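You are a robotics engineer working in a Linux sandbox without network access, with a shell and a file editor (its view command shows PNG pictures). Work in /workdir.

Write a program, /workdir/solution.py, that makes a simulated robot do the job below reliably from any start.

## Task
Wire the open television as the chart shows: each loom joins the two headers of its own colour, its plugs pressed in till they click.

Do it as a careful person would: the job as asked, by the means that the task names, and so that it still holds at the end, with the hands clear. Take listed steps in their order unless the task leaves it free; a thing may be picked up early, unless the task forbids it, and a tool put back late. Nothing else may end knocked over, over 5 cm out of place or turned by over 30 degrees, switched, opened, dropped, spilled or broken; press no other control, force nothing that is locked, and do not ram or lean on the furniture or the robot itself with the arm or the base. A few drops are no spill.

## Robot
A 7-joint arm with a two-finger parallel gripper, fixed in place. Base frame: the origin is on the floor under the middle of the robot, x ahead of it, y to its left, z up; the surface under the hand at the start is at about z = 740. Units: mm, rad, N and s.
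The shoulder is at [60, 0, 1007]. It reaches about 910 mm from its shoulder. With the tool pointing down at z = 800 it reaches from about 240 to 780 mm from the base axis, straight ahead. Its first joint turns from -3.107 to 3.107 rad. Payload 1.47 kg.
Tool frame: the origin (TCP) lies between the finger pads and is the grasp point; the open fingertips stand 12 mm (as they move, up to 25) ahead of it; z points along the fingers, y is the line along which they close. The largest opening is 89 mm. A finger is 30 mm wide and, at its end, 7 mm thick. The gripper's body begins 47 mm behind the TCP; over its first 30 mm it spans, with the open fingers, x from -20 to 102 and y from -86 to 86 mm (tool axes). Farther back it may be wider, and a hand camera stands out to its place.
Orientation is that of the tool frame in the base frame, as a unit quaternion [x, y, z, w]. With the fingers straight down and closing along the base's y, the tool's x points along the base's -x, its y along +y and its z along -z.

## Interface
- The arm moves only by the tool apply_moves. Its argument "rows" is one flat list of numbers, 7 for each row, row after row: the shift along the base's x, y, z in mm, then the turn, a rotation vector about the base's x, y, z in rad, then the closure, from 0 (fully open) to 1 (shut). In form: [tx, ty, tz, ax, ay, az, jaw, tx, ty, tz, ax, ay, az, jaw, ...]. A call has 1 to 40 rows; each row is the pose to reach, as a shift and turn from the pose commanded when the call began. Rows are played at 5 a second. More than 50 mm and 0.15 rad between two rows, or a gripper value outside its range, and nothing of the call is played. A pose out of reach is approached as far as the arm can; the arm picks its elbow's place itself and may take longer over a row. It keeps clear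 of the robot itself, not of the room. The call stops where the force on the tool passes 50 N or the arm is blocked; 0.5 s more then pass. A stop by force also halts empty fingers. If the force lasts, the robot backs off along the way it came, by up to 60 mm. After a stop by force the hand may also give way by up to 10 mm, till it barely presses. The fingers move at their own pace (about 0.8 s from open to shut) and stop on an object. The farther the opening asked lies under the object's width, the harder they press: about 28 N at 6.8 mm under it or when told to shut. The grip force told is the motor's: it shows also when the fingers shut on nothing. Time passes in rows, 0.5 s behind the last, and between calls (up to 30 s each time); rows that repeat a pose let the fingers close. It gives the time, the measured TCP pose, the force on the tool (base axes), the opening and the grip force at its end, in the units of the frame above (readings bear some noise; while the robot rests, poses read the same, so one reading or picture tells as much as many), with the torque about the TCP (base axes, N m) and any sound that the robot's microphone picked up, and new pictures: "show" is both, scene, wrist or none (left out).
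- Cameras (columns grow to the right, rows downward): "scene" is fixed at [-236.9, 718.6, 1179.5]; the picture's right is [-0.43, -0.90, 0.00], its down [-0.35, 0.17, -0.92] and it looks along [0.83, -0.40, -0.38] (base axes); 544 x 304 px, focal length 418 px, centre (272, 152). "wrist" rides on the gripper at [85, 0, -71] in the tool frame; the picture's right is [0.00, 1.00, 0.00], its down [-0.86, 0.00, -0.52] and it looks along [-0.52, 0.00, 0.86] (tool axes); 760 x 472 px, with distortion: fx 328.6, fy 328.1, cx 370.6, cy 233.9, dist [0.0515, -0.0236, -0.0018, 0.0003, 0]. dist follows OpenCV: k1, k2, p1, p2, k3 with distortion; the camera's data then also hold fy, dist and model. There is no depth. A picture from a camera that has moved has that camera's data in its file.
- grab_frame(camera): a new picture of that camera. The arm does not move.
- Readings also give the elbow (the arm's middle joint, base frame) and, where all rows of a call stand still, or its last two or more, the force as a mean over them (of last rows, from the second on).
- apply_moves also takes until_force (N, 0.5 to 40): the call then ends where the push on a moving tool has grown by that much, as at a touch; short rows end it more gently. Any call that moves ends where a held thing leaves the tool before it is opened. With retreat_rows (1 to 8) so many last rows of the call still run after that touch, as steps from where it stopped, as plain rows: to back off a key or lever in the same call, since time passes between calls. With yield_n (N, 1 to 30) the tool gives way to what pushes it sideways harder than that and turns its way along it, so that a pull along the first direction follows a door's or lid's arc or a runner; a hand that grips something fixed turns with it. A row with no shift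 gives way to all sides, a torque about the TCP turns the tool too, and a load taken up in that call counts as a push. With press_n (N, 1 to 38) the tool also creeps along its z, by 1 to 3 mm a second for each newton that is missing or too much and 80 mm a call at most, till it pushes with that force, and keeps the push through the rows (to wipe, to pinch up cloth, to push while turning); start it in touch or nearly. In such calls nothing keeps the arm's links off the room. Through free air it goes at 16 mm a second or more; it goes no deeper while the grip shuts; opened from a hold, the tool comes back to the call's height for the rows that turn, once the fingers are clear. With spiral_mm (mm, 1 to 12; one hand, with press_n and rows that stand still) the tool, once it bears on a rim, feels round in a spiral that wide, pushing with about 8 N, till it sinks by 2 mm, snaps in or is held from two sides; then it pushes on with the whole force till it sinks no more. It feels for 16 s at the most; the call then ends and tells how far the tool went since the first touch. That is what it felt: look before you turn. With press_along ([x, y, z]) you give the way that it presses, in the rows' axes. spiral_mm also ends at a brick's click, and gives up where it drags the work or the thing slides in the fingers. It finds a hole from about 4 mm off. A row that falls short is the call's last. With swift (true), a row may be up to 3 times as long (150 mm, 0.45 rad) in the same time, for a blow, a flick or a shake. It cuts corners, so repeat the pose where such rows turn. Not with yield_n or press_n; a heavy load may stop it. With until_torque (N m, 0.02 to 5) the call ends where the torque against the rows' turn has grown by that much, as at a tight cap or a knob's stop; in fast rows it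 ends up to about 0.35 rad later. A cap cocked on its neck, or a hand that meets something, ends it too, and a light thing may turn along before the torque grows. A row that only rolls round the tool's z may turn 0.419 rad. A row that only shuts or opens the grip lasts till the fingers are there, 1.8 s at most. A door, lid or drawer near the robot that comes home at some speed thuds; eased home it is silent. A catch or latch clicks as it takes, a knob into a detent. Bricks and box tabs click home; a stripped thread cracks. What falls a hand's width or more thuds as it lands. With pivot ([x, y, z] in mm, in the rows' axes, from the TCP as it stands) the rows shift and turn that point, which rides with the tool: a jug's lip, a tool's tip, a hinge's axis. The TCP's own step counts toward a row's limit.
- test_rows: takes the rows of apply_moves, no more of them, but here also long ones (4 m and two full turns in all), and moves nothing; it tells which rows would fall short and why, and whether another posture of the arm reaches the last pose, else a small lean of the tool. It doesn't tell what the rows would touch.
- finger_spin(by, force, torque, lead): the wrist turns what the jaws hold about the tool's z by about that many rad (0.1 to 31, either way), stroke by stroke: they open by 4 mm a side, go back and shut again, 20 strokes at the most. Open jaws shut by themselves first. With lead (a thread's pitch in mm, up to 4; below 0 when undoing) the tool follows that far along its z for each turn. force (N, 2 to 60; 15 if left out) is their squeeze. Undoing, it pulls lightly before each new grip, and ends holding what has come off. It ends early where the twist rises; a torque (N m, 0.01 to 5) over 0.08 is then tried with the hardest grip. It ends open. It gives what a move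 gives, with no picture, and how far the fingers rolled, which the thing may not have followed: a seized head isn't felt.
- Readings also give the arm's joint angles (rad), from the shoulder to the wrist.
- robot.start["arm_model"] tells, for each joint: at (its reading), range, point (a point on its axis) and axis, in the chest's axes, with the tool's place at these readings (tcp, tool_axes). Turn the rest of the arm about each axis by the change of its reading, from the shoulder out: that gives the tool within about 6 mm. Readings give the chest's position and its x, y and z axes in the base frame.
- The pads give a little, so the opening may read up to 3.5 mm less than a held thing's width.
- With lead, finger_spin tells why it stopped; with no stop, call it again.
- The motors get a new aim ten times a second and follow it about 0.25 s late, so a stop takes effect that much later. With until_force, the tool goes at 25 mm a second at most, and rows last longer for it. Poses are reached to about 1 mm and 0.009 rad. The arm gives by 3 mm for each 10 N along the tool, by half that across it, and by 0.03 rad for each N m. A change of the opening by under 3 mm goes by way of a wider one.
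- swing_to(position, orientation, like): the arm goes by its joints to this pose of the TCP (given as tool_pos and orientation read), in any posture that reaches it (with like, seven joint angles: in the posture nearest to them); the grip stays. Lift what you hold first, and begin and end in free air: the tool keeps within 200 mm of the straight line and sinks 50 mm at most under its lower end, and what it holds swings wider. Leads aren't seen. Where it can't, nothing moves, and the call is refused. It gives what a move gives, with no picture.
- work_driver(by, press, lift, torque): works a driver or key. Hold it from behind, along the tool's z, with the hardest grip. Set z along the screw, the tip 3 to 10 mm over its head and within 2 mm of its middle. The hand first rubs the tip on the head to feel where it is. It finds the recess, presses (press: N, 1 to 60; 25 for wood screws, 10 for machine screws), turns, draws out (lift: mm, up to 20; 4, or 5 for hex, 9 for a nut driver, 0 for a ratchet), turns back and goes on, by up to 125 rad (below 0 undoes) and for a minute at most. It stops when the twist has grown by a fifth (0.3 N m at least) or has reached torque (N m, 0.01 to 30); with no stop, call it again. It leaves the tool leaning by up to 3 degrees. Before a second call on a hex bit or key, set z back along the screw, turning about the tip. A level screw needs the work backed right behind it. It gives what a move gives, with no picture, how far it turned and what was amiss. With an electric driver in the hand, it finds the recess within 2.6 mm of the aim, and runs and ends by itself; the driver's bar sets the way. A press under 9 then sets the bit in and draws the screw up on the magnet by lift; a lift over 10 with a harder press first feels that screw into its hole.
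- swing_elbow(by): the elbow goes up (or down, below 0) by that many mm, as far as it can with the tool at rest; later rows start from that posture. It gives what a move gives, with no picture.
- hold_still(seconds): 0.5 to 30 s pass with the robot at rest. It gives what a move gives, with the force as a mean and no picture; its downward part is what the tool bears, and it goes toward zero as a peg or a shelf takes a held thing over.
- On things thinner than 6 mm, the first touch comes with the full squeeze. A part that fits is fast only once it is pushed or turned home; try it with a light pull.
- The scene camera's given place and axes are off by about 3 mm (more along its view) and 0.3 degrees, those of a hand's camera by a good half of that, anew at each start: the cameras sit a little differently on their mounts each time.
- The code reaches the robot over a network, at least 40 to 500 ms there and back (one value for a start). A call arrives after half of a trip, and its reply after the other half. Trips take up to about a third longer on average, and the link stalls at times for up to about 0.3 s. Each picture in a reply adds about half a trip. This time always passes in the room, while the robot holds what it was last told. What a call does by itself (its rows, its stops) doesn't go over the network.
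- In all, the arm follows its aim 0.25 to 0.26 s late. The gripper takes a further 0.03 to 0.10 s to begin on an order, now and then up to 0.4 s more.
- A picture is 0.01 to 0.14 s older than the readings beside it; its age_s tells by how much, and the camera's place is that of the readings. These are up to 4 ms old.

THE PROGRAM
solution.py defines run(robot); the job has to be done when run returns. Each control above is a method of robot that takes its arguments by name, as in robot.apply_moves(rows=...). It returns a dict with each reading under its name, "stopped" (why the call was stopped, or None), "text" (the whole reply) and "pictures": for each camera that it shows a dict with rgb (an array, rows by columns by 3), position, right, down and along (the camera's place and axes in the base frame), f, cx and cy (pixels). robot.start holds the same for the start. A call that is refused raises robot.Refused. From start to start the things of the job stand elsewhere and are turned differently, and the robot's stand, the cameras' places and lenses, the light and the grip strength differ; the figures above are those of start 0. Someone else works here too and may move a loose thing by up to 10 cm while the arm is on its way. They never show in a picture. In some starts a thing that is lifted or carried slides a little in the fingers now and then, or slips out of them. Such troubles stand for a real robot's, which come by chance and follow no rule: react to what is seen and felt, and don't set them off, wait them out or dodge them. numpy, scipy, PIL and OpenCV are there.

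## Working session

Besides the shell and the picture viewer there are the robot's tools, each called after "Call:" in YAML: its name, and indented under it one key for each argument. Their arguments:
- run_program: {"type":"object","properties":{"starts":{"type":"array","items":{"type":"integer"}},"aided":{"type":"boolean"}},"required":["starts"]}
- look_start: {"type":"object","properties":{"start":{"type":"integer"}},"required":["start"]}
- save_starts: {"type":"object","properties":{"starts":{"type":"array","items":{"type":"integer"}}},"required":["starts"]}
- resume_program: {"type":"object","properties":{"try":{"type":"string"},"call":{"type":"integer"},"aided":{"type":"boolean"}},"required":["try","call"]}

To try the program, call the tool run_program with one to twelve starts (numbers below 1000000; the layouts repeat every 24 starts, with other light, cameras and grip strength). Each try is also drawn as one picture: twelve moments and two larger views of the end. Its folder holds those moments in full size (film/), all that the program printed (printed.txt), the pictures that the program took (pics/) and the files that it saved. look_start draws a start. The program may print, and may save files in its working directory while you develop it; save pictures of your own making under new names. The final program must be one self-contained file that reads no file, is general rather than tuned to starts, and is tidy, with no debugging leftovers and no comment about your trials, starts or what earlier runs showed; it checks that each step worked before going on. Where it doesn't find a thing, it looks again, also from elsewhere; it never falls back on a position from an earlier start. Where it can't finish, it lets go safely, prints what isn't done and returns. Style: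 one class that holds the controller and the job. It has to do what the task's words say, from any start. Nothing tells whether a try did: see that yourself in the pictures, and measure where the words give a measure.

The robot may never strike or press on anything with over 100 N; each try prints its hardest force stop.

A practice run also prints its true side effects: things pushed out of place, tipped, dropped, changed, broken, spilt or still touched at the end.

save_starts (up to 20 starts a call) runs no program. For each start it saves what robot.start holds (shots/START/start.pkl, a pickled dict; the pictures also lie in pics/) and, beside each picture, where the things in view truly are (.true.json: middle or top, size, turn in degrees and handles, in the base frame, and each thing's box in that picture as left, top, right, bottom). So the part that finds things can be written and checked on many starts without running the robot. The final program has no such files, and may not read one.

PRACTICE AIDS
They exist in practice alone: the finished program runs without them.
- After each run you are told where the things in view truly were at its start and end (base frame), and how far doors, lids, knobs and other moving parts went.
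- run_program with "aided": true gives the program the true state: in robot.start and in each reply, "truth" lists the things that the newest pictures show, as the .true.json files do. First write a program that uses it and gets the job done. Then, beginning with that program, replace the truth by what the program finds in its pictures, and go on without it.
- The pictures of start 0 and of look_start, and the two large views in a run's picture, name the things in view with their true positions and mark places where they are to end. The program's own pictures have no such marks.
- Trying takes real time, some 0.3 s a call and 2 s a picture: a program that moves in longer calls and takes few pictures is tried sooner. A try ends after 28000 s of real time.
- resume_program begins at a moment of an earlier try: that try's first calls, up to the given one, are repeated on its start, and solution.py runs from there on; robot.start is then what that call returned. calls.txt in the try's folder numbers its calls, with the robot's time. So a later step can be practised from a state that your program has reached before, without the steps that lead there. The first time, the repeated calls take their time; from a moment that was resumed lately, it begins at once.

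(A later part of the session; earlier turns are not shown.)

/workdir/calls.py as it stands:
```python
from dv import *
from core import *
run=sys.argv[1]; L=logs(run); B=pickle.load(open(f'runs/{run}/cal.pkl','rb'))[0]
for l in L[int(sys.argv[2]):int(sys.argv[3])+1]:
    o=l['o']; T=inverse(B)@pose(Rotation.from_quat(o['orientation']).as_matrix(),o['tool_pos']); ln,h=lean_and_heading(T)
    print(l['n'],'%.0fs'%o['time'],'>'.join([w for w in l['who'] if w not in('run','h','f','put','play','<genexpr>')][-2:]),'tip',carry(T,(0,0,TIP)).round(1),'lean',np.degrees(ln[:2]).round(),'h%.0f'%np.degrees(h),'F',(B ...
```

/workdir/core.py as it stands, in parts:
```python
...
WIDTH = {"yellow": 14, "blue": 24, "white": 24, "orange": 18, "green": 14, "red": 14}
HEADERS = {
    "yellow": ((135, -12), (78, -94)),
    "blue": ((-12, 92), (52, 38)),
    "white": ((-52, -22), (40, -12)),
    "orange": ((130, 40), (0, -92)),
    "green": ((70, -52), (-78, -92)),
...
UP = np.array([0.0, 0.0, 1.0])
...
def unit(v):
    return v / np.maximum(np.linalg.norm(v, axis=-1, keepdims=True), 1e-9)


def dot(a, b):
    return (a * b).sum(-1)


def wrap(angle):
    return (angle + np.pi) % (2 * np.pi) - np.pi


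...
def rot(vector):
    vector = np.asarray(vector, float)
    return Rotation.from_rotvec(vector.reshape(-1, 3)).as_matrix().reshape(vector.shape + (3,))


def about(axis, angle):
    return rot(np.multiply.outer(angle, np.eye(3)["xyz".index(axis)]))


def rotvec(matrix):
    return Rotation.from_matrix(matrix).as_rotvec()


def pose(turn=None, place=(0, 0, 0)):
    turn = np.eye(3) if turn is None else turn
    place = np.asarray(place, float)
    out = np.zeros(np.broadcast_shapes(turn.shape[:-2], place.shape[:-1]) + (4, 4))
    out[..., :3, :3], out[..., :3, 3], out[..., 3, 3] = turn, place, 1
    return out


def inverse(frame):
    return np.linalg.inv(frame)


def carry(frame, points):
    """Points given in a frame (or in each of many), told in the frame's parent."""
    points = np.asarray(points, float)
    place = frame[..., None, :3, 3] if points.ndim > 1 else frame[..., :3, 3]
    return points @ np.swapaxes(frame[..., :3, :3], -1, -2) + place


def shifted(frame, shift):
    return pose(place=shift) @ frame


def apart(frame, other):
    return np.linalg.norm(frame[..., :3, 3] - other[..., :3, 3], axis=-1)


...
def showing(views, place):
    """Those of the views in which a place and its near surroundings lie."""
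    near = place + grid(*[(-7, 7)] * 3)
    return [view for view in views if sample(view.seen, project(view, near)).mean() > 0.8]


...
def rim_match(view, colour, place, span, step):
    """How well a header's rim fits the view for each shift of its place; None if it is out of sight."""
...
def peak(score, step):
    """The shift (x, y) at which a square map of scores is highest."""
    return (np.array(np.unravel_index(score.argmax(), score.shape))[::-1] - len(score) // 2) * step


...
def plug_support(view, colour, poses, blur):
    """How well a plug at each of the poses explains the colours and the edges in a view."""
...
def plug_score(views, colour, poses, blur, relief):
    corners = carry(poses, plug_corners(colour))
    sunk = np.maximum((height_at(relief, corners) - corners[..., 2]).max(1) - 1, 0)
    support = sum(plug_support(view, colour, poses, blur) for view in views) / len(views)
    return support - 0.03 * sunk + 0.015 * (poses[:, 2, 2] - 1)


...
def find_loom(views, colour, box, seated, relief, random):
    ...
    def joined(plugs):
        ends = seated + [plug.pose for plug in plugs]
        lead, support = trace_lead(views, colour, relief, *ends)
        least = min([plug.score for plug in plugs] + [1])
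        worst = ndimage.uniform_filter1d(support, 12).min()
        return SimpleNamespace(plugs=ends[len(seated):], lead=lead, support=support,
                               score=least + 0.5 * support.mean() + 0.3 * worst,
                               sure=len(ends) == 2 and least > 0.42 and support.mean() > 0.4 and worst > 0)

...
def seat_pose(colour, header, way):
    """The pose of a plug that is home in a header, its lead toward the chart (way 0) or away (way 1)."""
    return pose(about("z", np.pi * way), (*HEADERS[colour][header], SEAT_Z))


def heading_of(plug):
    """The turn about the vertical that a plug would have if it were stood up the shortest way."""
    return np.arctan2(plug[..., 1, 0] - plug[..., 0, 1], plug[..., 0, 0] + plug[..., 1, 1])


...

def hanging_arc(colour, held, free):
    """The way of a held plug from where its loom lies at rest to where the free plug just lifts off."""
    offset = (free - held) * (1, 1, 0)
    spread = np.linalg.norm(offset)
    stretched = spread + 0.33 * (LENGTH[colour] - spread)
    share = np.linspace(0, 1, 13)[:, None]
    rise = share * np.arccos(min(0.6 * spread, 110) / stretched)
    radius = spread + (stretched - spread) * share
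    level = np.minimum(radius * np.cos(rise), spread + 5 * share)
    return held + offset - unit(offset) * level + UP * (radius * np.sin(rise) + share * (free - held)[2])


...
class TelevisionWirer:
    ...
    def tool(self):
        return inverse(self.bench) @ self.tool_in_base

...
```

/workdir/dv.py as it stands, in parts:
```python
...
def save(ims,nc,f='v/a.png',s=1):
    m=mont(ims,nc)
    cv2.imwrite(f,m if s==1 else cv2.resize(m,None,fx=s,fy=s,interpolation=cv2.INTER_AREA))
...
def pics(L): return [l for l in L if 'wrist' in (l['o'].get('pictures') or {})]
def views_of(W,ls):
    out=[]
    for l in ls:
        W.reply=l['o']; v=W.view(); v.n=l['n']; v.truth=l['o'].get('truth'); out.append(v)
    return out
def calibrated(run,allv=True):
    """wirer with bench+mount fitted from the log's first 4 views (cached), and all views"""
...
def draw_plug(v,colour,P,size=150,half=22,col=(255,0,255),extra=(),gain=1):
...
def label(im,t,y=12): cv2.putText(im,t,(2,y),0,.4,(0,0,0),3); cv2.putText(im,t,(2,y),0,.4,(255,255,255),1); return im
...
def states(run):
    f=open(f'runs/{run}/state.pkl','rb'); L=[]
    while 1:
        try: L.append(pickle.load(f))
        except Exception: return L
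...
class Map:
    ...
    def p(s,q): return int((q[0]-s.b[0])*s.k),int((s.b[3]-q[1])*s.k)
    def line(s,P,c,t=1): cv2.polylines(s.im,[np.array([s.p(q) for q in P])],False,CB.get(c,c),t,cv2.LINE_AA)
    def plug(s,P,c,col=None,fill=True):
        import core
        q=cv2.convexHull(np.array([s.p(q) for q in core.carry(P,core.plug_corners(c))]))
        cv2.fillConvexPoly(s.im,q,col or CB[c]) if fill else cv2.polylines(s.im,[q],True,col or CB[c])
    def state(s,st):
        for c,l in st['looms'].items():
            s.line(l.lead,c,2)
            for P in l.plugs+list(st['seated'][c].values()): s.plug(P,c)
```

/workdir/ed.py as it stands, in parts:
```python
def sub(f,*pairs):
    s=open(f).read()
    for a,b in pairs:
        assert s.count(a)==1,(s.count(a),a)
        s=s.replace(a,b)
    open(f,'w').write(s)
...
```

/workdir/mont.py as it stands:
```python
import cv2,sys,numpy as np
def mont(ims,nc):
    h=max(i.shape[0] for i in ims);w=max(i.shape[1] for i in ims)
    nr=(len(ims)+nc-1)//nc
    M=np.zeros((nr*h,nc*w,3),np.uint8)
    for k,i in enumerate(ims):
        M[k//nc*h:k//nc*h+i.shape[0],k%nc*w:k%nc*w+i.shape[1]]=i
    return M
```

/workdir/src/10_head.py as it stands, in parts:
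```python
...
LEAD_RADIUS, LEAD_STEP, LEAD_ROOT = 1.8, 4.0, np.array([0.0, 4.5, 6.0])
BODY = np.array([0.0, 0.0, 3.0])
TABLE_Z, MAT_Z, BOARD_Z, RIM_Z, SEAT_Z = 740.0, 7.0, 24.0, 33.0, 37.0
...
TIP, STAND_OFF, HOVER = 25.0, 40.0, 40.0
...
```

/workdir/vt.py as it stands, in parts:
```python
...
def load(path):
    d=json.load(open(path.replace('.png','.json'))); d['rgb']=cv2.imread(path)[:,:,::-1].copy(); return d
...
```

```bash
cd /workdir && ls runs/014_start5 runs/014_start5/film; cat runs/014_start5/printed.txt; cat > sv.py <<'E'
from dv import *
from core import *
ims=[]
for run in sys.argv[1:]:
    S=[s for s in states(run) if s['tag']=='survey']
    m=Map((-520,520,-230,250),.75); m.state(S[-1]); ims.append(label(m.im,run))
save(ims,2)
E
python sv.py 014_start0 014_start5 014_start8 014_start17
```

```text
runs/014_start5:
cal.pkl
calls.txt
film
film.png
log.pkl
pics
printed.txt
solution.py
state.pkl

runs/014_start5/film:
00_0s.png
01_27s.png
02_63s.png
03_90s.png
04_117s.png
05_150s.png
06_200s.png
07_251s.png
08_313s.png
09_388s.png
10_509s.png
11_613s.png
   9   27s survey yellow sure 1.49 (-268 47 17 y-4 t3) (-235 227 13 y43 t7) | blue sure 1.71 (-377 27 17 y-26 t2) (-273 -4 17 y140 t1) | white sure 1.27 (-226 54 17 y-52 t4) (-255 6 18 y-141 t7)
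  12   40s survey orange sure 1.22 (442 107 18 y-94 t13) (465 105 6 y2 t88) | green UNSURE 1.27 (283 -100 17 y81 t2) | red sure 1.40 (220 54 17 y122 t9) (324 -71 17 y-3 t7)
  17   56s study yellow sure 1.80 (-233 230 11 y52 t4) (-268 47 17 y-4 t6)
  17   56s plan yellow (-268 47 17 y-4 t6) -> (78 -94 37 y0 t0) cost 1.1 pitch -7 shift -3 depth 3.0 open 7 lean 13 q7 0.6>-0.1
  27   82s grip 0.42 x -1.2 z 0.5 pitch 0 op -0.3
  32   90s seated [ 0.3 -0.4 -0.2]
  37   99s study yellow sure 1.29 (96 91 29 y51 t6)
  37   99s plan yellow (96 91 29 y51 t6) -> (135 -12 37 y0 t0) cost 1.5 pitch 7 shift 6 depth 3.0 open 7 lean 2 q7 -1.0>-0.4
  48  117s grip 0.62 x -1.0 z -0.2 pitch -9 op 0.1
  52  125s seated [ 0.5 -0.6 -0.2]
  57  134s study red sure 1.45 (221 54 18 y122 t11) (325 -71 18 y-3 t4)
  57  134s plan red (325 -71 18 y-3 t4) -> (-140 92 37 y180 t0) cost 1.2 pitch 0 shift 0 depth 3.0 open 7 lean 4 q7 -0.7>-2.8
  68  160s grip 0.51 x 0.5 z 0.5 pitch -10 op 0.0
  73  170s seated [-0.1  1.2  0.6]
  78  179s study red sure 1.48 (-41 -38 36 y-61 t42)
  78  179s plan red (-41 -38 36 y-61 t42) -> (-52 34 37 y0 t0) cost 3.9 pitch 7 shift 6 depth 3.0 open 9 lean 36 q7 0.2>0.3
  89  196s grip 0.61 x -0.2 z 0.2 pitch -9 op 0.0
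  94  209s seated [ 0.1 -1.6 -1.4]
  99  219s study green sure 1.86 (283 -100 18 y81 t1) (294 -145 18 y107 t2)
  99  219s plan green (283 -100 18 y81 t1) -> (-78 -92 37 y180 t0) cost 1.3 pitch 7 shift -0 depth 3.0 open 7 lean 8 q7 -2.4>-2.8
 110  242s grip -0.05 x -1.8 z -2.2 pitch -36 op 0.0
 114  250s seated [ 0.2 -0.1  0.4]
 119  261s study green sure 1.71 (-27 -155 17 y169 t46)
 119  261s plan green (-27 -155 17 y169 t46) -> (70 -52 37 y0 t0) cost inf pitch -53 shift -12 depth 3.0 open -14 lean 81 q7 1.1>-0.0
 123  271s study orange sure 1.73 (441 108 18 y-95 t14) (469 97 11 y-17 t10)
 123  271s plan orange (441 108 18 y-95 t14) -> (130 40 37 y0 t0) cost 1.0 pitch 7 shift -0 depth 3.0 open 7 lean 7 q7 0.9>-0.3
 134  293s grip 0.75 x -0.8 z 0.5 pitch -6 op -0.2
 139  304s seated [ 0.4 -1.3 -0.7]
 144  313s study orange sure 1.59 (138 114 28 y102 t31)
 144  313s plan orange (138 114 28 y102 t31) -> (0 -92 37 y180 t0) cost 4.6 pitch -15 shift -6 depth 3.0 open 11 lean 9 q7 1.0>0.1
 155  332s grip 0.65 x -0.5 z 5.2 pitch -32 op 1.1
 162  343s grip 0.97 x -6.8 z 3.5 pitch 42 op -0.2
 169  364s grip 1.06 x 0.0 z 0.0 pitch 0 op -0.2
 175  386s PRESS FAILED [-1.1  0.1 40.3]
 181  397s study orange sure 1.48 (12 -44 29 y75 t90)
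 181  397s plan orange (12 -44 29 y75 t90) -> (0 -92 37 y0 t0) cost inf pitch -53 shift -12 depth 3.0 open -18 lean 107 q7 -1.8>0.1
 184  407s study blue sure 1.79 (-377 27 17 y-24 t3) (-273 -3 17 y143 t1)
 184  407s plan blue (-377 27 17 y-24 t3) -> (-12 92 37 y180 t0) cost 2.2 pitch 7 shift -0 depth 3.0 open 7 lean 10 q7 -2.1>0.1
 195  431s grip 0.85 x -0.2 z 1.0 pitch -6 op 0.0
 200  439s seated [-0.2 -0.8  0.3]
 205  447s study blue sure 1.65 (-120 60 37 y-11 t25)
 205  447s plan blue (-120 60 37 y-11 t25) -> (52 38 37 y0 t0) cost 5.5 pitch 15 shift 0 depth 3.0 open 9 lean 8 q7 0.6>-0.1
  !call 210 ["stopped in row 4: the force on the tool changed by as much as was asked; the commanded pose now lies on the row's line, as far along as the tool got"]
 212  459s TAKE FAILED
 215  466s study blue sure 1.67 (-119 60 37 y-11 t24)
 215  466s plan blue (-119 60 37 y-11 t24) -> (52 38 37 y0 t0) cost 5.5 pitch 15 shift 0 depth 3.0 open 9 lean 8 q7 0.7>-0.1
  !call 221 ["stopped in row 5: the force on the tool changed by as much as was asked; the commanded pose now lies on the row's line, as far along as the tool got"]
 223  479s TAKE FAILED
 226  485s study blue sure 1.59 (-119 60 37 y-12 t26)
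 226  485s plan blue (-119 60 37 y-12 t26) -> (52 38 37 y0 t0) cost 6.3 pitch 15 shift 3 depth 3.0 open 10 lean 11 q7 0.9>-0.1
  !call 232 ["stopped in row 5: the force on the tool changed by as much as was asked; the commanded pose now lies on the row's line, as far along as the tool got"]
 234  498s TAKE FAILED
 237  503s study white sure 1.56 (-226 54 18 y-52 t2) (-255 6 18 y-141 t1)
 237  503s plan white (-255 6 18 y-141 t1) -> (-52 -22 37 y0 t0) cost 2.7 pitch -7 shift 0 depth 3.0 open 7 lean 6 q7 0.0>-2.8
 248  526s grip 0.50 x 1.5 z 3.8 pitch -24 op 0.3
 252  540s seated [-0.6  0.4 -1.8]
 257  548s study white sure 1.69 (-119 -20 34 y75 t14)
 257  548s plan white (-119 -20 34 y75 t14) -> (40 -12 37 y0 t0) cost 13.2 pitch -15 shift -12 depth 3.0 open 12 lean 20 q7 -0.4>-0.0
 266  564s TAKE FAILED
 269  571s study white sure 1.53 (-119 -21 36 y76 t12)
 269  571s plan white (-119 -21 36 y76 t12) -> (40 -12 37 y0 t0) cost 7.3 pitch -7 shift -9 depth 0.5 open 9 lean 11 q7 -0.7>-0.0
 280  591s grip -0.03 x -4.2 z -1.2 pitch -54 op 0.5
 284  602s seated [0.7 1.  0.4]
{'yellow': 2, 'blue': 1, 'white': 2, 'orange': 1, 'green': 1, 'red': 2}
real 954 s, in calls 885 s, cpu 64
```

View /workdir/v/a.png

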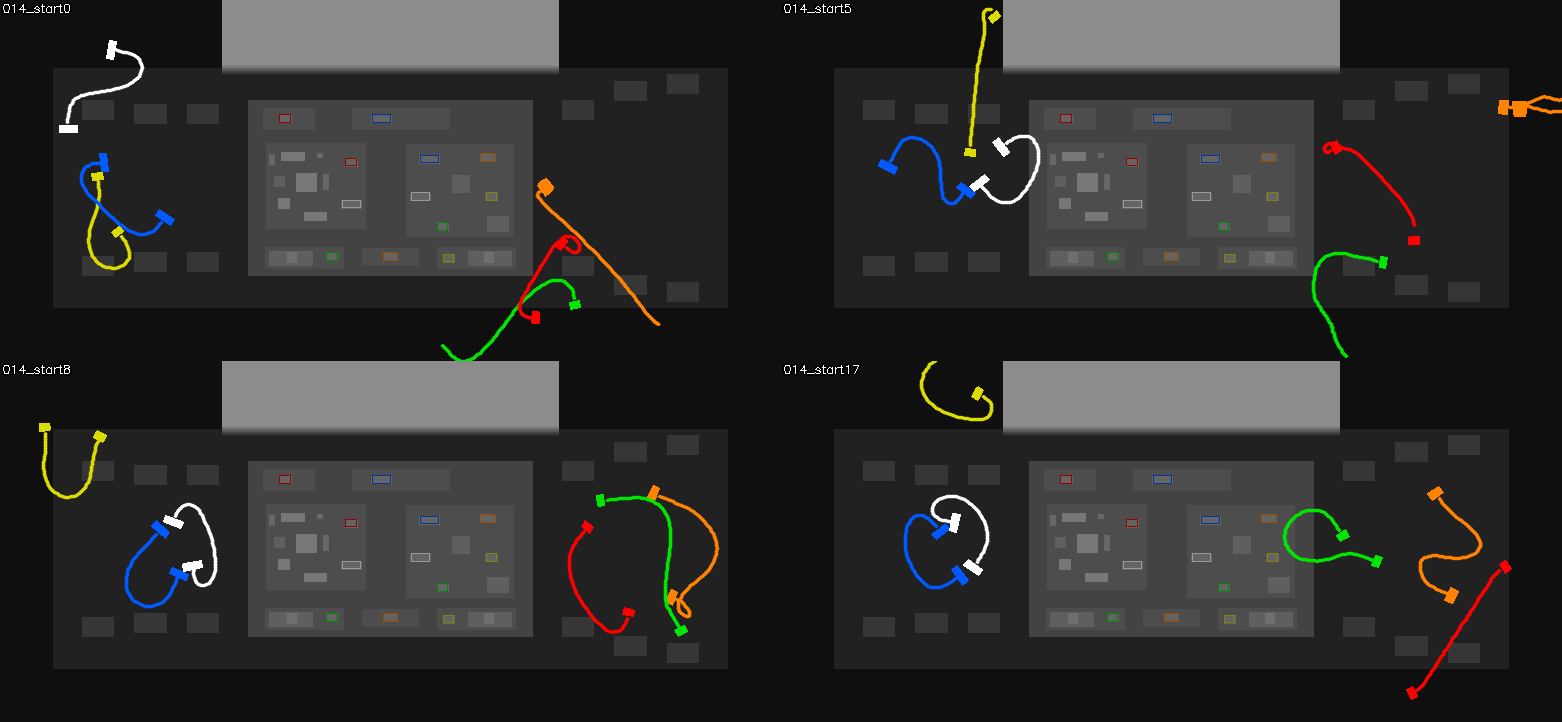

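```bash
cd /workdir && python calls.py 014_start5 17 58; cat > /tmp/d.py <<'E'
from dv import *
from core import *
for run in ('014_start5','014_start8','014_start17','014_start0'):
    W,L,_=calibrated(run,False); V=views_of(W,pics(L)[-3:]); st=states(run)[-1]
    out=[]
    for c in WIDTH:
        for h in (0,1):
            vs=showing(V,seat_pose(c,h,0)[:3,3])
            P=np.array([seat_pose(c,h,w) for w in (0,1)])
            s=plug_score(vs,c,P,0.4,W.ground*0); w=s.argmax()
            z=np.arange(-2,6,.25); sz=plug_score(vs,c,shifted(P[w],z[:,None]*UP),0.4,W.ground*0)
            out.append('%s%d%s %.2f z%.1f'%(c[0],h,'*' if h in st['seated'][c] else ' ',s[w],z[sz.argmax()]))
    print(' | '.join(out))
E
python /tmp/d.py; python -c "import scipy,sys;print(scipy.__version__,sys.version)"
```

```text
17 56s look>travel tip [-311.1   68.1   83.8] lean [ 12. -15.] h-1 F [-0.  -0.6  0.8] op 89.0 q7 2.5   
18 63s take>travel tip [-267.3   58.    85.3] lean [-13.   1.] h86 F [-0.1 -0.7  0.6] op 21.3 q7 0.5   
19 64s take>move tip [-267.1   58.7   56.2] lean [-13.   1.] h86 F [-0.3 -0.5 -0.2] op 21.3 q7 0.5   
20 66s take>move tip [-267.9   53.1   33.7] lean [-13.   2.] h86 F [ 0.3 -0.  -0.6] op 21.3 q7 0.5   
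21 66s take>settle tip [-267.3   53.1   33.9] lean [-13.   2.] h86 F [-0.2  0.5 -0.7] op 21.3 q7 0.5   
22 68s take>move tip [-267.4   48.5   16.2] lean [-13.   2.] h87 F [ 0.9 -0.4  0.2] op 21.3 q7 0.5   
23 70s take>grip_to tip [-267.4   48.7   16.5] lean [-13.   2.] h87 F [-0.  -0.3  0.7] op 13.7 q7 0.5   
24 74s transfer>move tip [-253.1  124.5  241.7] lean [-8.  2.] h87 F [ 0.3 -0.3  0. ] op 13.7 q7 0.5   
25 78s transfer>move tip [ 88.2 -14.5 242.4] lean [-8. -0.] h90 F [ 0.5 -0.5 -0.1] op 13.7 q7 0.0   
26 82s transfer>move tip [ 77.9 -91.3  76.5] lean [-7. -0.] h90 F [-0.5  0.   0.1] op 13.7 q7 0.1   
27 82s check_grip>view tip [ 77.9 -91.3  76.5] lean [-7. -0.] h90 F [-0.5  0.   0.1] op 13.7 q7 0.1   
28 83s press_home>move tip [ 78.1 -90.   57.2] lean [-7.  0.] h90 F [-0.4  0.5 -0.3] op 13.7 q7 0.0   
29 85s press_home>move tip [ 77.7 -89.8  45.2] lean [-8. -0.] h90 F [-0.5  0.7 -0.5] op 13.7 q7 0.1   
30 86s press_home>settle tip [ 78.5 -90.5  45.5] lean [-8. -0.] h90 F [ 0.5  0.2 -0.3] op 13.7 q7 0.1   
31 87s press_home>settle tip [ 77.7 -89.8  45.3] lean [-7.  0.] h90 F [-0.9  0.1 -0.2] op 13.7 q7 0.0   
32 90s seat_plug>press_home tip [ 78.3 -90.5  36.7] lean [-8.  0.] h90 F [ 0.5 -0.9  2.4] op 13.7 q7 0.0 snap stopped in row 5: it sank and  [-0.5, -0.5, -4.9]
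33 92s let_go>grip_to tip [ 78.3 -90.5  36.6] lean [-8.  0.] h90 F [-0.7 -1.2  1.2] op 20.6 q7 0.0   
34 93s let_go>move tip [ 78.5 -87.9 100.7] lean [-8.  0.] h90 F [0.9 0.9 0.4] op 20.6 q7 0.0   
35 95s look>travel tip [106.2  18.4 115.8] lean [ 2. -1.] h101 F [0.  1.3 0.2] op 88.2 q7 -0.2   
36 97s look>travel tip [ 82.8 -41.5 120. ] lean [-2.  3.] h-7 F [ 0.4 -0.4 -0.1] op 88.2 q7 1.6   
37 99s look>travel tip [-42.7 -20.5 115.2] lean [-12. -24.] h-30 F [0.5 0.5 0.1] op 88.2 q7 2.7   
38 104s take>travel tip [101.2  85.2  99.2] lean [ 2. -0.] h141 F [0.3 0.1 0.7] op 21.2 q7 -1.1   
39 105s take>move tip [101.1  85.9  68.3] lean [ 2. -0.] h141 F [ 0.3 -0.2 -0.3] op 21.2 q7 -1.1   
40 107s take>move tip [101.6  87.2  45.5] lean [2. 2.] h143 F [-0.  -0.2 -0.7] op 21.2 q7 -1.2   
41 108s take>settle tip [100.8  86.1  46.8] lean [2. 2.] h143 F [ 0.1 -0.1 -1.1] op 21.2 q7 -1.2   
42 109s take>settle tip [102.1  87.   46.7] lean [2. 2.] h143 F [-0.1 -0.1  0.9] op 21.2 q7 -1.2   
43 110s take>move tip [100.1  88.3  28.3] lean [2. 3.] h143 F [-0.6 -0.7 -1. ] op 21.2 q7 -1.2   
44 112s take>grip_to tip [100.1  88.4  28.3] lean [2. 3.] h143 F [ 0.8  0.2 -0.3] op 14.1 q7 -1.2   
45 114s transfer>move tip [110.   62.6  76.7] lean [2. 3.] h143 F [-0.2  0.6  0.2] op 14.1 q7 -1.2   
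46 116s transfer>move tip [133.5 -17.8  76.2] lean [ 7. -0.] h90 F [ 0.4 -0.   0. ] op 14.1 q7 -0.3   
47 117s transfer>move tip [135.7 -18.1  76.4] lean [7. 0.] h90 F [ 0.2  0.2 -0.2] op 14.1 q7 -0.3   
48 117s check_grip>view tip [135.7 -18.1  76.4] lean [7. 0.] h90 F [ 0.2  0.2 -0.2] op 14.1 q7 -0.3   
49 118s press_home>move tip [135.6 -15.4  55.9] lean [17. -0.] h90 F [-0.1 -0.5  0.3] op 14.1 q7 -0.5   
50 120s press_home>move tip [134.7 -16.   43.8] lean [17. -0.] h90 F [ 1.2  0.9 -0.2] op 14.1 q7 -0.5   
51 120s press_home>settle tip [134.8 -15.9  44. ] lean [17. -0.] h90 F [1.4 0.4 0.8] op 14.1 q7 -0.5   
52 125s seat_plug>press_home tip [135.5 -16.4  35.1] lean [18.  0.] h91 F [ 0.2 -2.1  2.4] op 14.1 q7 -0.7 snap stopped in row 5: it sank and  [-0.5, -0.4, -3.8]
53 126s let_go>grip_to tip [135.5 -16.4  35.1] lean [18.  0.] h91 F [ 0.2 -0.7 -0.2] op 20.6 q7 -0.7   
54 128s let_go>move tip [135.9 -23.2  98.6] lean [18.  0.] h91 F [ 0.3  0.7 -0.3] op 20.6 q7 -0.5   
55 129s look>travel tip [227.2 -13.9 121.6] lean [-5. -0.] h92 F [ 0.2 -0.  -0.6] op 88.7 q7 -0.5   
56 131s look>travel tip [288.1 -79.   87.8] lean [4. 3.] h41 F [ 0.6 -0.2  0.5] op 88.7 q7 0.0   
57 134s look>travel tip [287.1 -54.5  94.4] lean [-1.  4.] h-159 F [-0.7  0.6  0.4] op 88.7 q7 -2.7   
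58 139s take>travel tip [324.2 -69.5  88.1] lean [-4. -0.] h86 F [-0.2  0.4  0.4] op 20.6 q7 -0.6   
y0* 0.38 z0.5 | y1* 0.33 z-1.0 | b0* 0.47 z0.2 | b1  -0.19 z-2.0 | w0* 0.18 z-0.5 | w1  0.36 z0.5 | o0* 0.32 z0.0 | o1  -0.19 z-2.0 | g0  -0.16 z-2.0 | g1* 0.42 z-0.2 | r0* 0.49 z0.2 | r1* 0.03 z-0.5
y0* 0.25 z1.2 | y1* 0.19 z0.0 | b0* 0.42 z1.5 | b1* 0.44 z1.0 | w0  -0.20 z-2.0 | w1* 0.46 z0.8 | o0  -0.24 z-2.0 | o1* 0.38 z-0.2 | g0  -0.13 z-2.0 | g1* 0.45 z1.0 | r0* 0.39 z0.0 | r1* 0.29 z-1.2
y0* 0.37 z1.8 | y1* 0.27 z-1.2 | b0* 0.46 z0.5 | b1* 0.35 z0.8 | w0* 0.40 z0.8 | w1  -0.17 z-2.0 | o0* 0.44 z0.0 | o1* 0.33 z-0.8 | g0  0.05 z-2.0 | g1* 0.41 z-0.8 | r0* 0.54 z0.0 | r1* -0.18 z-2.0
y0  -0.33 z-2.0 | y1  -0.24 z-2.0 | b0  -0.10 z-2.0 | b1* 0.30 z1.2 | w0* 0.15 z0.8 | w1* 0.33 z0.5 | o0* 0.18 z2.0 | o1* 0.22 z-0.2 | g0* 0.34 z0.2 | g1* 0.36 z-1.8 | r0* 0.44 z0.5 | r1* 0.23 z0.2
1.16.1 3.13.15 (main, Aug  5 2026, 12:25:43) [GCC 15.3.0]
```

```bash
cd /workdir && cat > /tmp/d.py <<'E'
from dv import *
from core import *
ims=[]
for run in ('014_start5','014_start0'):
    W,L,_=calibrated(run,False); V=views_of(W,pics(L)[-3:]); st=states(run)[-1]
    print([l['o']['pictures']['wrist']['age_s'] for l in pics(L)[-3:]])
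    for v in V:
      for c in WIDTH:
        for h in (0,1):
            P=st['seated'][c].get(h,seat_pose(c,h,0))
            ims.append(label(draw_plug(v,c,P,130,22,col=(255,0,255) if h in st['seated'][c] else None),'%s%d %.2f'%(c[0],h,plug_support(v,c,P[None],.4)[0])))
save(ims,12)
E
python /tmp/d.py
```

```text
[0.025, 0.025, 0.043]
[0.088, 0.089, 0.078]
```

View /workdir/v/a.png

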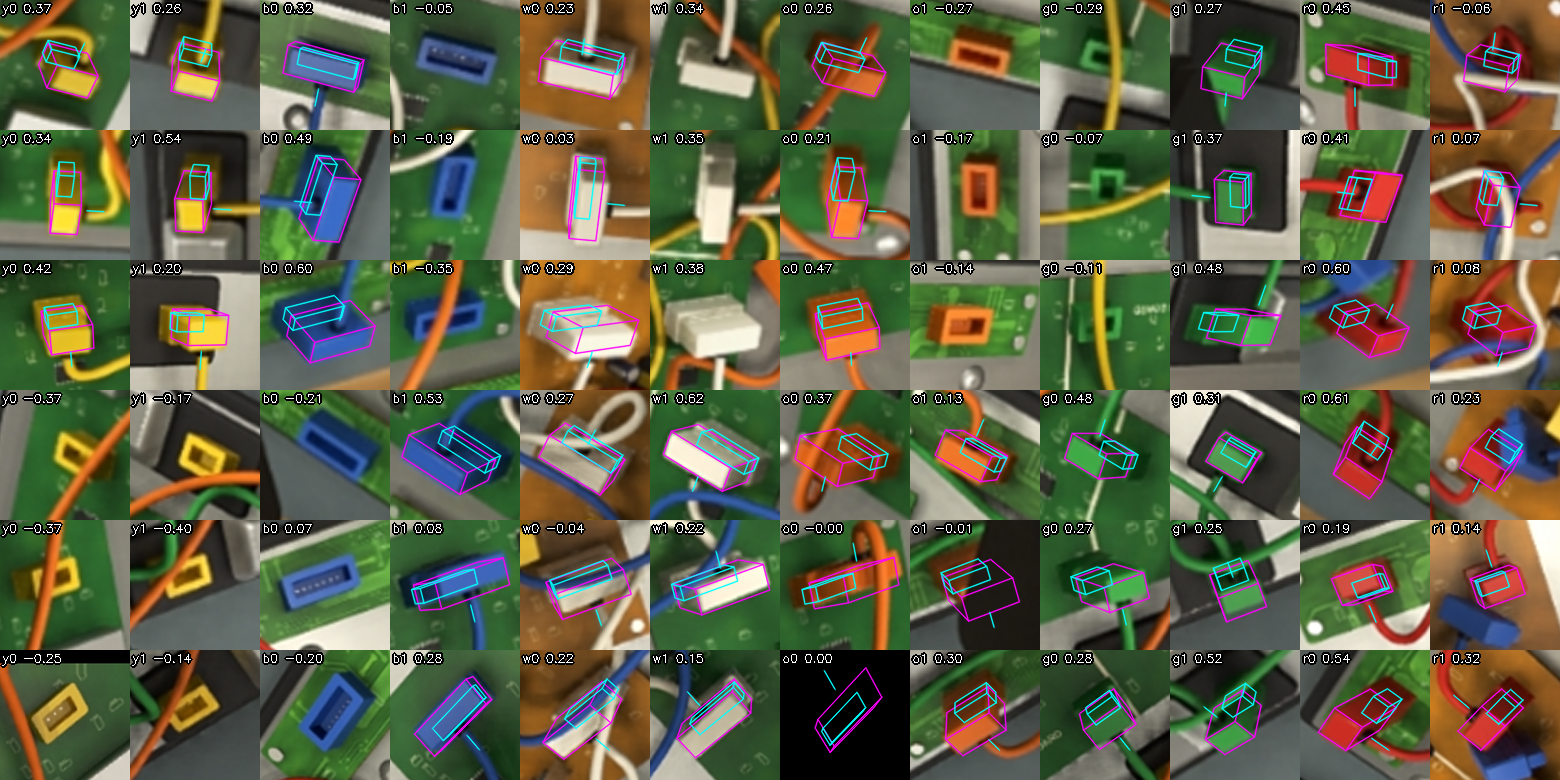

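```bash
cd /workdir && cat > /tmp/e.py <<'E'
from dv import *
from core import *
for run in ('014_start0','014_start8'):
    W,L,_=calibrated(run,False); rows=[]
    for l in pics(L)[1:]:
        if 'travel' not in l['who']: continue
        v=views_of(W,[l])[0]; p=L[l['n']-1]['o']; r=np.array(l['kw']['rows']).reshape(-1,7)
        G=pose(rot(r[-1,3:6])@Rotation.from_quat(p['orientation']).as_matrix(),p['tool_pos']+r[-1,:3])
        e=[]
        for c in HEADERS:
            for pl in HEADERS[c]:
                s=rim_match(v,c,np.array(pl),4,.2)
                if s is not None and s.max()>.4: e.append(np.linalg.norm(peak(s,.2)))
        dq=np.abs(np.array(l['o']['joint angles'])-p['joint angles'])
        if len(e)>=3: rows.append((l['n'],np.median(e),len(e),apart(G,v.tool),np.linalg.norm(rotvec(G[:3,:3].T@v.tool[:3,:3]))*1000,len(r),dq.argmax()+1,dq.max()/(len(r)-1)*5,l['o']['time']-p['time']-len(r)*.2,l['o']['pictures']['wrist']['age_s']))
    print(np.array(rows))
E
python /tmp/e.py
```

```text
[[  1.     0.2   12.     2.6    4.13   7.     5.     0.37   2.8    0.09]
 [  2.     0.2   12.     2.41   9.08  16.     7.     1.33   1.3    0.09]
 [  4.     0.4   12.     1.41   9.25  11.     7.     1.07   0.8    0.09]
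 [  5.     0.4   10.     1.52   7.13   5.     7.     0.91   1.4    0.1 ]
 [  7.     1.98   5.     1.47   3.46   7.     7.     1.08   1.2    0.09]
 [  8.     3.54   7.     2.18   3.18   5.     4.     1.65   1.5    0.09]
 [  9.     1.66   4.     2.94   3.09  13.     7.     0.45   4.8    0.08]
 [ 10.     1.8    3.     3.48   4.53   8.     7.     0.99   1.3    0.08]
 [ 12.     0.85   3.     2.6    5.07   6.     7.     1.05   0.9    0.08]
 [ 35.     0.45   5.     2.04   5.96   3.     4.     2.04   0.9    0.1 ]
 [ 36.     0.63   9.     0.68   4.2    6.     7.     0.93   1.3    0.09]
 [ 58.     1.08   4.     4.52   2.93   7.     7.     1.09   1.4    0.08]
 [101.     1.21   4.     0.67   7.63  12.     7.     1.2    0.9    0.1 ]
 [121.     1.28   5.     2.69   2.77   4.     7.     0.57   1.2    0.08]
 [141.     1.08   5.     1.75   2.82   6.     6.     0.84   1.     0.1 ]
 [142.     1.34   3.     2.87   2.81   4.     7.     0.71   1.4    0.09]
 [162.     0.57   3.     1.6    2.82   3.     6.     0.9    1.7    0.08]
 [164.     0.28   5.     2.36   2.74   4.     7.     1.61   1.4    0.08]
 [205.     0.93   4.     2.44   2.8    2.     4.     2.12   0.9    0.08]
 [218.     1.73   4.     2.13   2.68   3.     5.     0.64   1.     0.1 ]
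 [219.     0.72   3.     3.56   4.64   4.     4.     0.9    2.     0.09]
 [222.     1.42   4.     3.57   3.87   3.     5.     0.69   1.4    0.1 ]
 [231.     1.1    4.     2.46   4.03   3.     4.     1.96   1.2    0.07]
 [245.     0.6    3.     1.25   6.76  16.     7.     1.2    1.5    0.09]
 [246.     1.87   6.     2.05   4.5   10.     7.     1.31   1.3    0.09]
 [247.     0.72   3.     3.76   3.54   4.     6.     0.78   1.3    0.08]]
[[  1.     0.2   12.     3.32   2.41   8.     3.     0.41   3.2    0.04]
 [  2.     0.2   12.     3.63   4.11  16.     7.     1.33   1.9    0.03]
 [  3.     0.28  11.     1.14   1.23  11.     7.     1.37   1.1    0.03]
 [  4.     0.4    9.     1.43   4.39   8.     7.     1.03   1.1    0.03]
 [  7.     1.21   6.     3.43   6.48   7.     7.     1.05   1.1    0.03]
 [  9.     0.64   4.     2.98   4.82  13.     3.     0.53   3.9    0.04]
 [ 10.     1.11   4.     2.35   7.22   7.     7.     0.97   1.1    0.04]
 [ 11.     0.72   5.     4.7    5.39   5.     1.     0.53   1.4    0.05]
 [ 33.     0.89   3.     3.61   2.27   3.     5.     0.63   1.     0.04]
 [ 34.     0.28   8.     3.59   7.94   4.     1.     0.31   1.3    0.04]
 [ 54.     0.8    7.     1.2    7.34   5.     5.     0.59   1.     0.03]
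 [ 55.     0.63   3.     1.43   3.46   3.     4.     2.8    1.5    0.05]
 [ 57.     0.28   3.     1.11   6.1    4.     7.     0.46   0.9    0.03]
 [ 75.     0.6    6.     2.72   6.21   4.     7.     0.51   0.8    0.02]
 [ 76.     0.28   7.     1.97   8.44   5.     5.     1.09   1.1    0.03]
 [ 77.     0.6    8.     1.67   4.17  12.     7.     0.95   1.2    0.05]
 [117.     0.4    5.     1.4    3.98   3.     4.     0.88   0.9    0.05]
 [118.     0.63   7.     1.83   3.99   6.     7.     0.99   1.2    0.02]
 [119.     0.4    5.     0.49   6.23   8.     7.     1.2    1.1    0.03]
 [139.     1.34   3.     2.12   8.47   5.     6.     1.2    0.8    0.03]
 [160.     0.63   6.     1.22   5.83   2.     5.     0.43   0.8    0.05]
 [165.     0.45   5.     0.58   2.9    4.     4.     1.51   1.2    0.04]
 [166.     1.     3.     0.74   3.55   5.     7.     0.86   1.2    0.03]
 [167.     0.51   4.     0.47   4.75   6.     7.     1.46   1.1    0.02]
 [171.     0.72   4.     2.06   3.42   5.     7.     0.99   1.1    0.04]
 [172.     0.73   4.     1.4    6.49   8.     7.     0.86   1.2    0.04]
 [218.     0.57   3.     1.15   4.24   3.     4.     0.6    0.9    0.04]
 [219.     0.78   4.     1.77   6.07   8.     7.     0.88   1.2    0.05]
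 [239.     1.13   5.     1.27   2.69   4.     4.     1.25   0.9    0.04]
 [241.     0.63   5.     2.25   4.47  12.     7.     1.26   1.1    0.05]
 [278.     0.57   3.     2.23   3.77   3.     6.     1.03   0.9    0.04]
 [279.     0.54   4.     3.73   3.66   3.     4.     1.54   1.2    0.03]
 [280.     0.51   4.     2.93   5.37  10.     7.     1.23   1.2    0.02]
 [302.     0.2    3.     2.61   1.84   5.     4.     1.3    3.6    0.04]
 [303.     0.45   3.     1.67   9.54   3.     4.     1.68   1.4    0.03]
 [314.     0.96   4.     2.21   3.41   4.     4.     1.51   1.4    0.04]
 [316.     0.6    3.     1.57   3.46   9.     7.     0.91   0.8    0.05]
 [317.     0.82   3.     1.59   5.74   8.     7.     0.55   3.9    0.04]
 [318.     1.44   3.     1.45   4.15   4.     7.     0.63   1.4    0.04]
 [319.     0.81   4.     2.17   7.04  10.     7.     1.28   4.7    0.04]
 [320.     0.4    3.     1.27   7.67  14.     7.     1.27   1.2    0.03]
 [321.     0.28   3.     1.24   4.11   3.     4.     1.98   1.2    0.04]
 [322.     0.82   5.     1.91   2.96   6.     7.     0.99   4.8    0.05]
 [323.     0.82   3.     1.1    2.76  10.     7.     1.26   1.2    0.03]
 [324.     0.51   4.     1.78   2.76  11.     7.     0.96   1.1    0.02]]
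```

```bash
cd /workdir && cp -r src src_v1 && cat > src/55_rod.py <<'E'


# ------------------------------------------------------------------------------- how a lead bends

def rest_shape(loom, plug):
    """A loom as a flat chain of links from one of its plugs to the other, in the first one's frame."""
    first, last = loom.ends
    joints = np.vstack([carry(first, [LEAD_ROOT * UP, LEAD_ROOT]), loom.lead[2:-2:3],
                        carry(last, [LEAD_ROOT, LEAD_ROOT * UP])])
    frame = plug[:3, :3] if plug[2, 2] < -0.5 else about("z", heading_of(plug))
    links = np.diff(joints[::1 if plug is first else -1], axis=0) @ frame
    links[0] = (0, LEAD_ROOT[1], 0)
    return unit(links * (1, 1, 0)) * np.linalg.norm(links, axis=1, keepdims=True)


def bend(links, pulls=None, ways=None):
    """The shapes of a loom held at its first plug: the lead's points and the far plug's pose in each.

    The far plug is either pulled (by forces told in its own weight) or led along ways of poses.
    """
    count, lengths = len(links), np.linalg.norm(links, axis=1)
    supple = np.r_[0, lengths[1:-1], 0]
    give = (supple[1:] + supple[:-1]) / 2
    differ = np.diff(np.eye(count), axis=0)
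    free = slice(1, None if ways is None else -1)
    ease = np.zeros((count, count))
    ease[free, free] = np.linalg.inv((differ.T / give @ differ + 0.007 * np.eye(count))[free, free])
    far_plug = about("z", np.arctan2(links[-1, 1], links[-1, 0]) + np.pi / 2)
    turns = np.tile(np.eye(3), (len(pulls if ways is None else ways), count, 1, 1))
    for index in range(30 if ways is None else ways.shape[1]):
        if ways is not None:
            turns[:, -1] = ways[:, index, :3, :3] @ far_plug.T
        bent = dot(turns, links[:, None])
        torques = -differ.T / give @ rotvec(turns[:, 1:] @ np.swapaxes(turns[:, :-1], -1, -2))
        if ways is None:
            forces = pulls[:, None] * (PLUG_WEIGHT + LEAD_WEIGHT * np.cumsum(supple[::-1])[::-1, None] * UP)
        else:
            miss = ways[:, index, :3, 3] - (bent + np.cross(ease @ torques, bent)).sum(1)
            spread = np.swapaxes(bent, 1, 2) @ ease @ bent
            yielding = (np.einsum("nii", spread)[:, None, None] + 100) * np.eye(3) - spread
            forces = np.swapaxes(np.linalg.solve(yielding, miss[..., None]), 1, 2)
        steps = ease @ (torques + np.cross(bent, forces))
        turns = rot(steps / np.maximum(abs(steps).max((1, 2), keepdims=True) / 0.3, 1)) @ turns
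    joints = np.cumsum(dot(turns, links[:, None]), 1)
    marks = np.interp(np.arange(LEAD_STEP, supple.sum() + 1, LEAD_STEP), np.cumsum(supple[:-1]), np.arange(count - 1))
    leads = np.maximum(1 - abs(marks[:, None] - np.arange(count)), 0) @ joints
    return leads, pose(turns[:, -1] @ far_plug, joints[:, -1])


def hanging_arc(links, pull=(0, 0, 0)):
    """Where the held plug is, seen from the far one, as that goes from lying under a pull to hanging."""
    borne = np.linspace(0, 1, 13)[:, None] ** 2
    return -bend(links, pulls=(1 - borne) * pull - borne * UP)[1][:, :3, 3]


def swing(anchor, start, goal, shares):
    """Places on a raised way from start to goal that goes round the seated plug rather than over it."""
    first, last = (complex(*(place - anchor)[:2]) for place in (start, goal))
    way = 0.9 * first * (last / (0.9 * first)) ** shares
    return np.column_stack([anchor[0] + way.real, np.minimum(anchor[1] + way.imag, max(start[1], 115)),
                            SEAT_Z + HOVER + 20 * np.sin(np.pi * shares)])
E
python - <<'E'
from ed import *
sub('src/20_geom.py',("    return Rotation.from_matrix(matrix).as_rotvec()","    return Rotation.from_matrix(matrix.reshape(-1, 3, 3)).as_rotvec().reshape(matrix.shape[:-1])"))
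sub('src/10_head.py',("BODY = np.array","PLUG_WEIGHT, LEAD_WEIGHT = 2e-4, 5e-7  # of a plug and of 1 mm of lead, over the lead's bending stiffness\nBODY = np.array"))
s=open('src/50_grip.py').read(); s=s[:s.index('\n\ndef hanging_arc')]; open('src/50_grip.py','w').write(s)
sub('src/45_lead.py',("""        return SimpleNamespace(plugs=ends[len(seated):], lead=lead, support=support,
""","""        run = unit(lead[-1] - lead[-3])
        guess = pose(about("z", np.arctan2(run[0], -run[1])), lead[-1] + 4 * run)
        return SimpleNamespace(plugs=ends[len(seated):], ends=(ends + [guess])[:2], lead=lead, support=support,
"""))
E
./build.sh dev; cat > /tmp/f.py <<'E'
from dv import *
from core import *
H,F=pickle.load(open('/tmp/rod.pkl','rb'))
ims=[];E=[]
for run,c,A,l,B,s0,s1,fl,B1 in F:
    if np.linalg.norm(l[0]-A[:3,3])>np.linalg.norm(l[-1]-A[:3,3]): l=l[::-1]
    links=rest_shape(SimpleNamespace(ends=[A,B],lead=l),A)
    t=time.time(); L0,B0=bend(links,pulls=np.zeros((25,3))); t1=time.time()-t; B0=s0@B0[0]
    m=Map(); m.line(fl,c,2); m.plug(s0,c); m.plug(s1,c); m.plug(B1,c,fill=False); m.line(carry(s0,L0[0]),(0,0,0)); es=[]
    d0=wrap(heading_of(s1)-heading_of(B0))
    sh=np.clip(np.arange(-3,37)/22,0,1); up=np.interp(np.arange(40),(0,3,25,29),(0,1,1,0))
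    pl=swing(s0[:3,3],B0[:3,3],s1[:3,3],sh); pl[:,2]=SEAT_Z+up*(pl[:,2]-SEAT_Z)
    ways=pose(about('z',heading_of(B0)+np.outer([d0,d0-np.sign(d0)*2*np.pi],sh)),pl)
    t=time.time(); Ls,_=bend(links,ways=inverse(s0)@ways); t2=time.time()-t
    for P,col in zip(carry(s0,Ls),((255,0,255),(255,255,0))):
        m.line(P,col); r=unit(np.diff(P[::3],axis=0)); es.append((cKDTree(fl[:,:2]).query(P[:,:2])[0].max(),(np.diff(r,axis=0)**2).sum()/12,abs(P[:,2]-37).max()))
    E.append(min(es)[0]); ims.append(label(m.im,' | '.join('e%.0f E%.2f z%.0f'%e for e in es)+' z%.0f d%.0f'%(fl[:,2].max(),np.degrees(d0))))
print(np.round(E),t1,t2); print(hanging_arc(links))
save(ims,4)
E
python /tmp/f.py
```

```text
1307 solution.py
[11. 15.  9.  4.  2.  8.  4. 19.] 0.015262126922607422 0.007590532302856445
[[-62.37  15.53  -0.  ]
 [-62.37  15.53   1.02]
 [-62.34  15.48   4.06]
 [-62.21  15.26   9.1 ]
 [-61.87  14.7   16.05]
 [-61.2   13.58  24.68]
 [-60.08  11.74  34.58]
 [-58.49   9.15  45.22]
 [-56.5    5.94  56.07]
 [-54.23   2.36  66.71]
 [-51.83  -1.3   76.89]
 [-49.39  -4.85  86.53]
 [-46.98  -8.16  95.59]]
```

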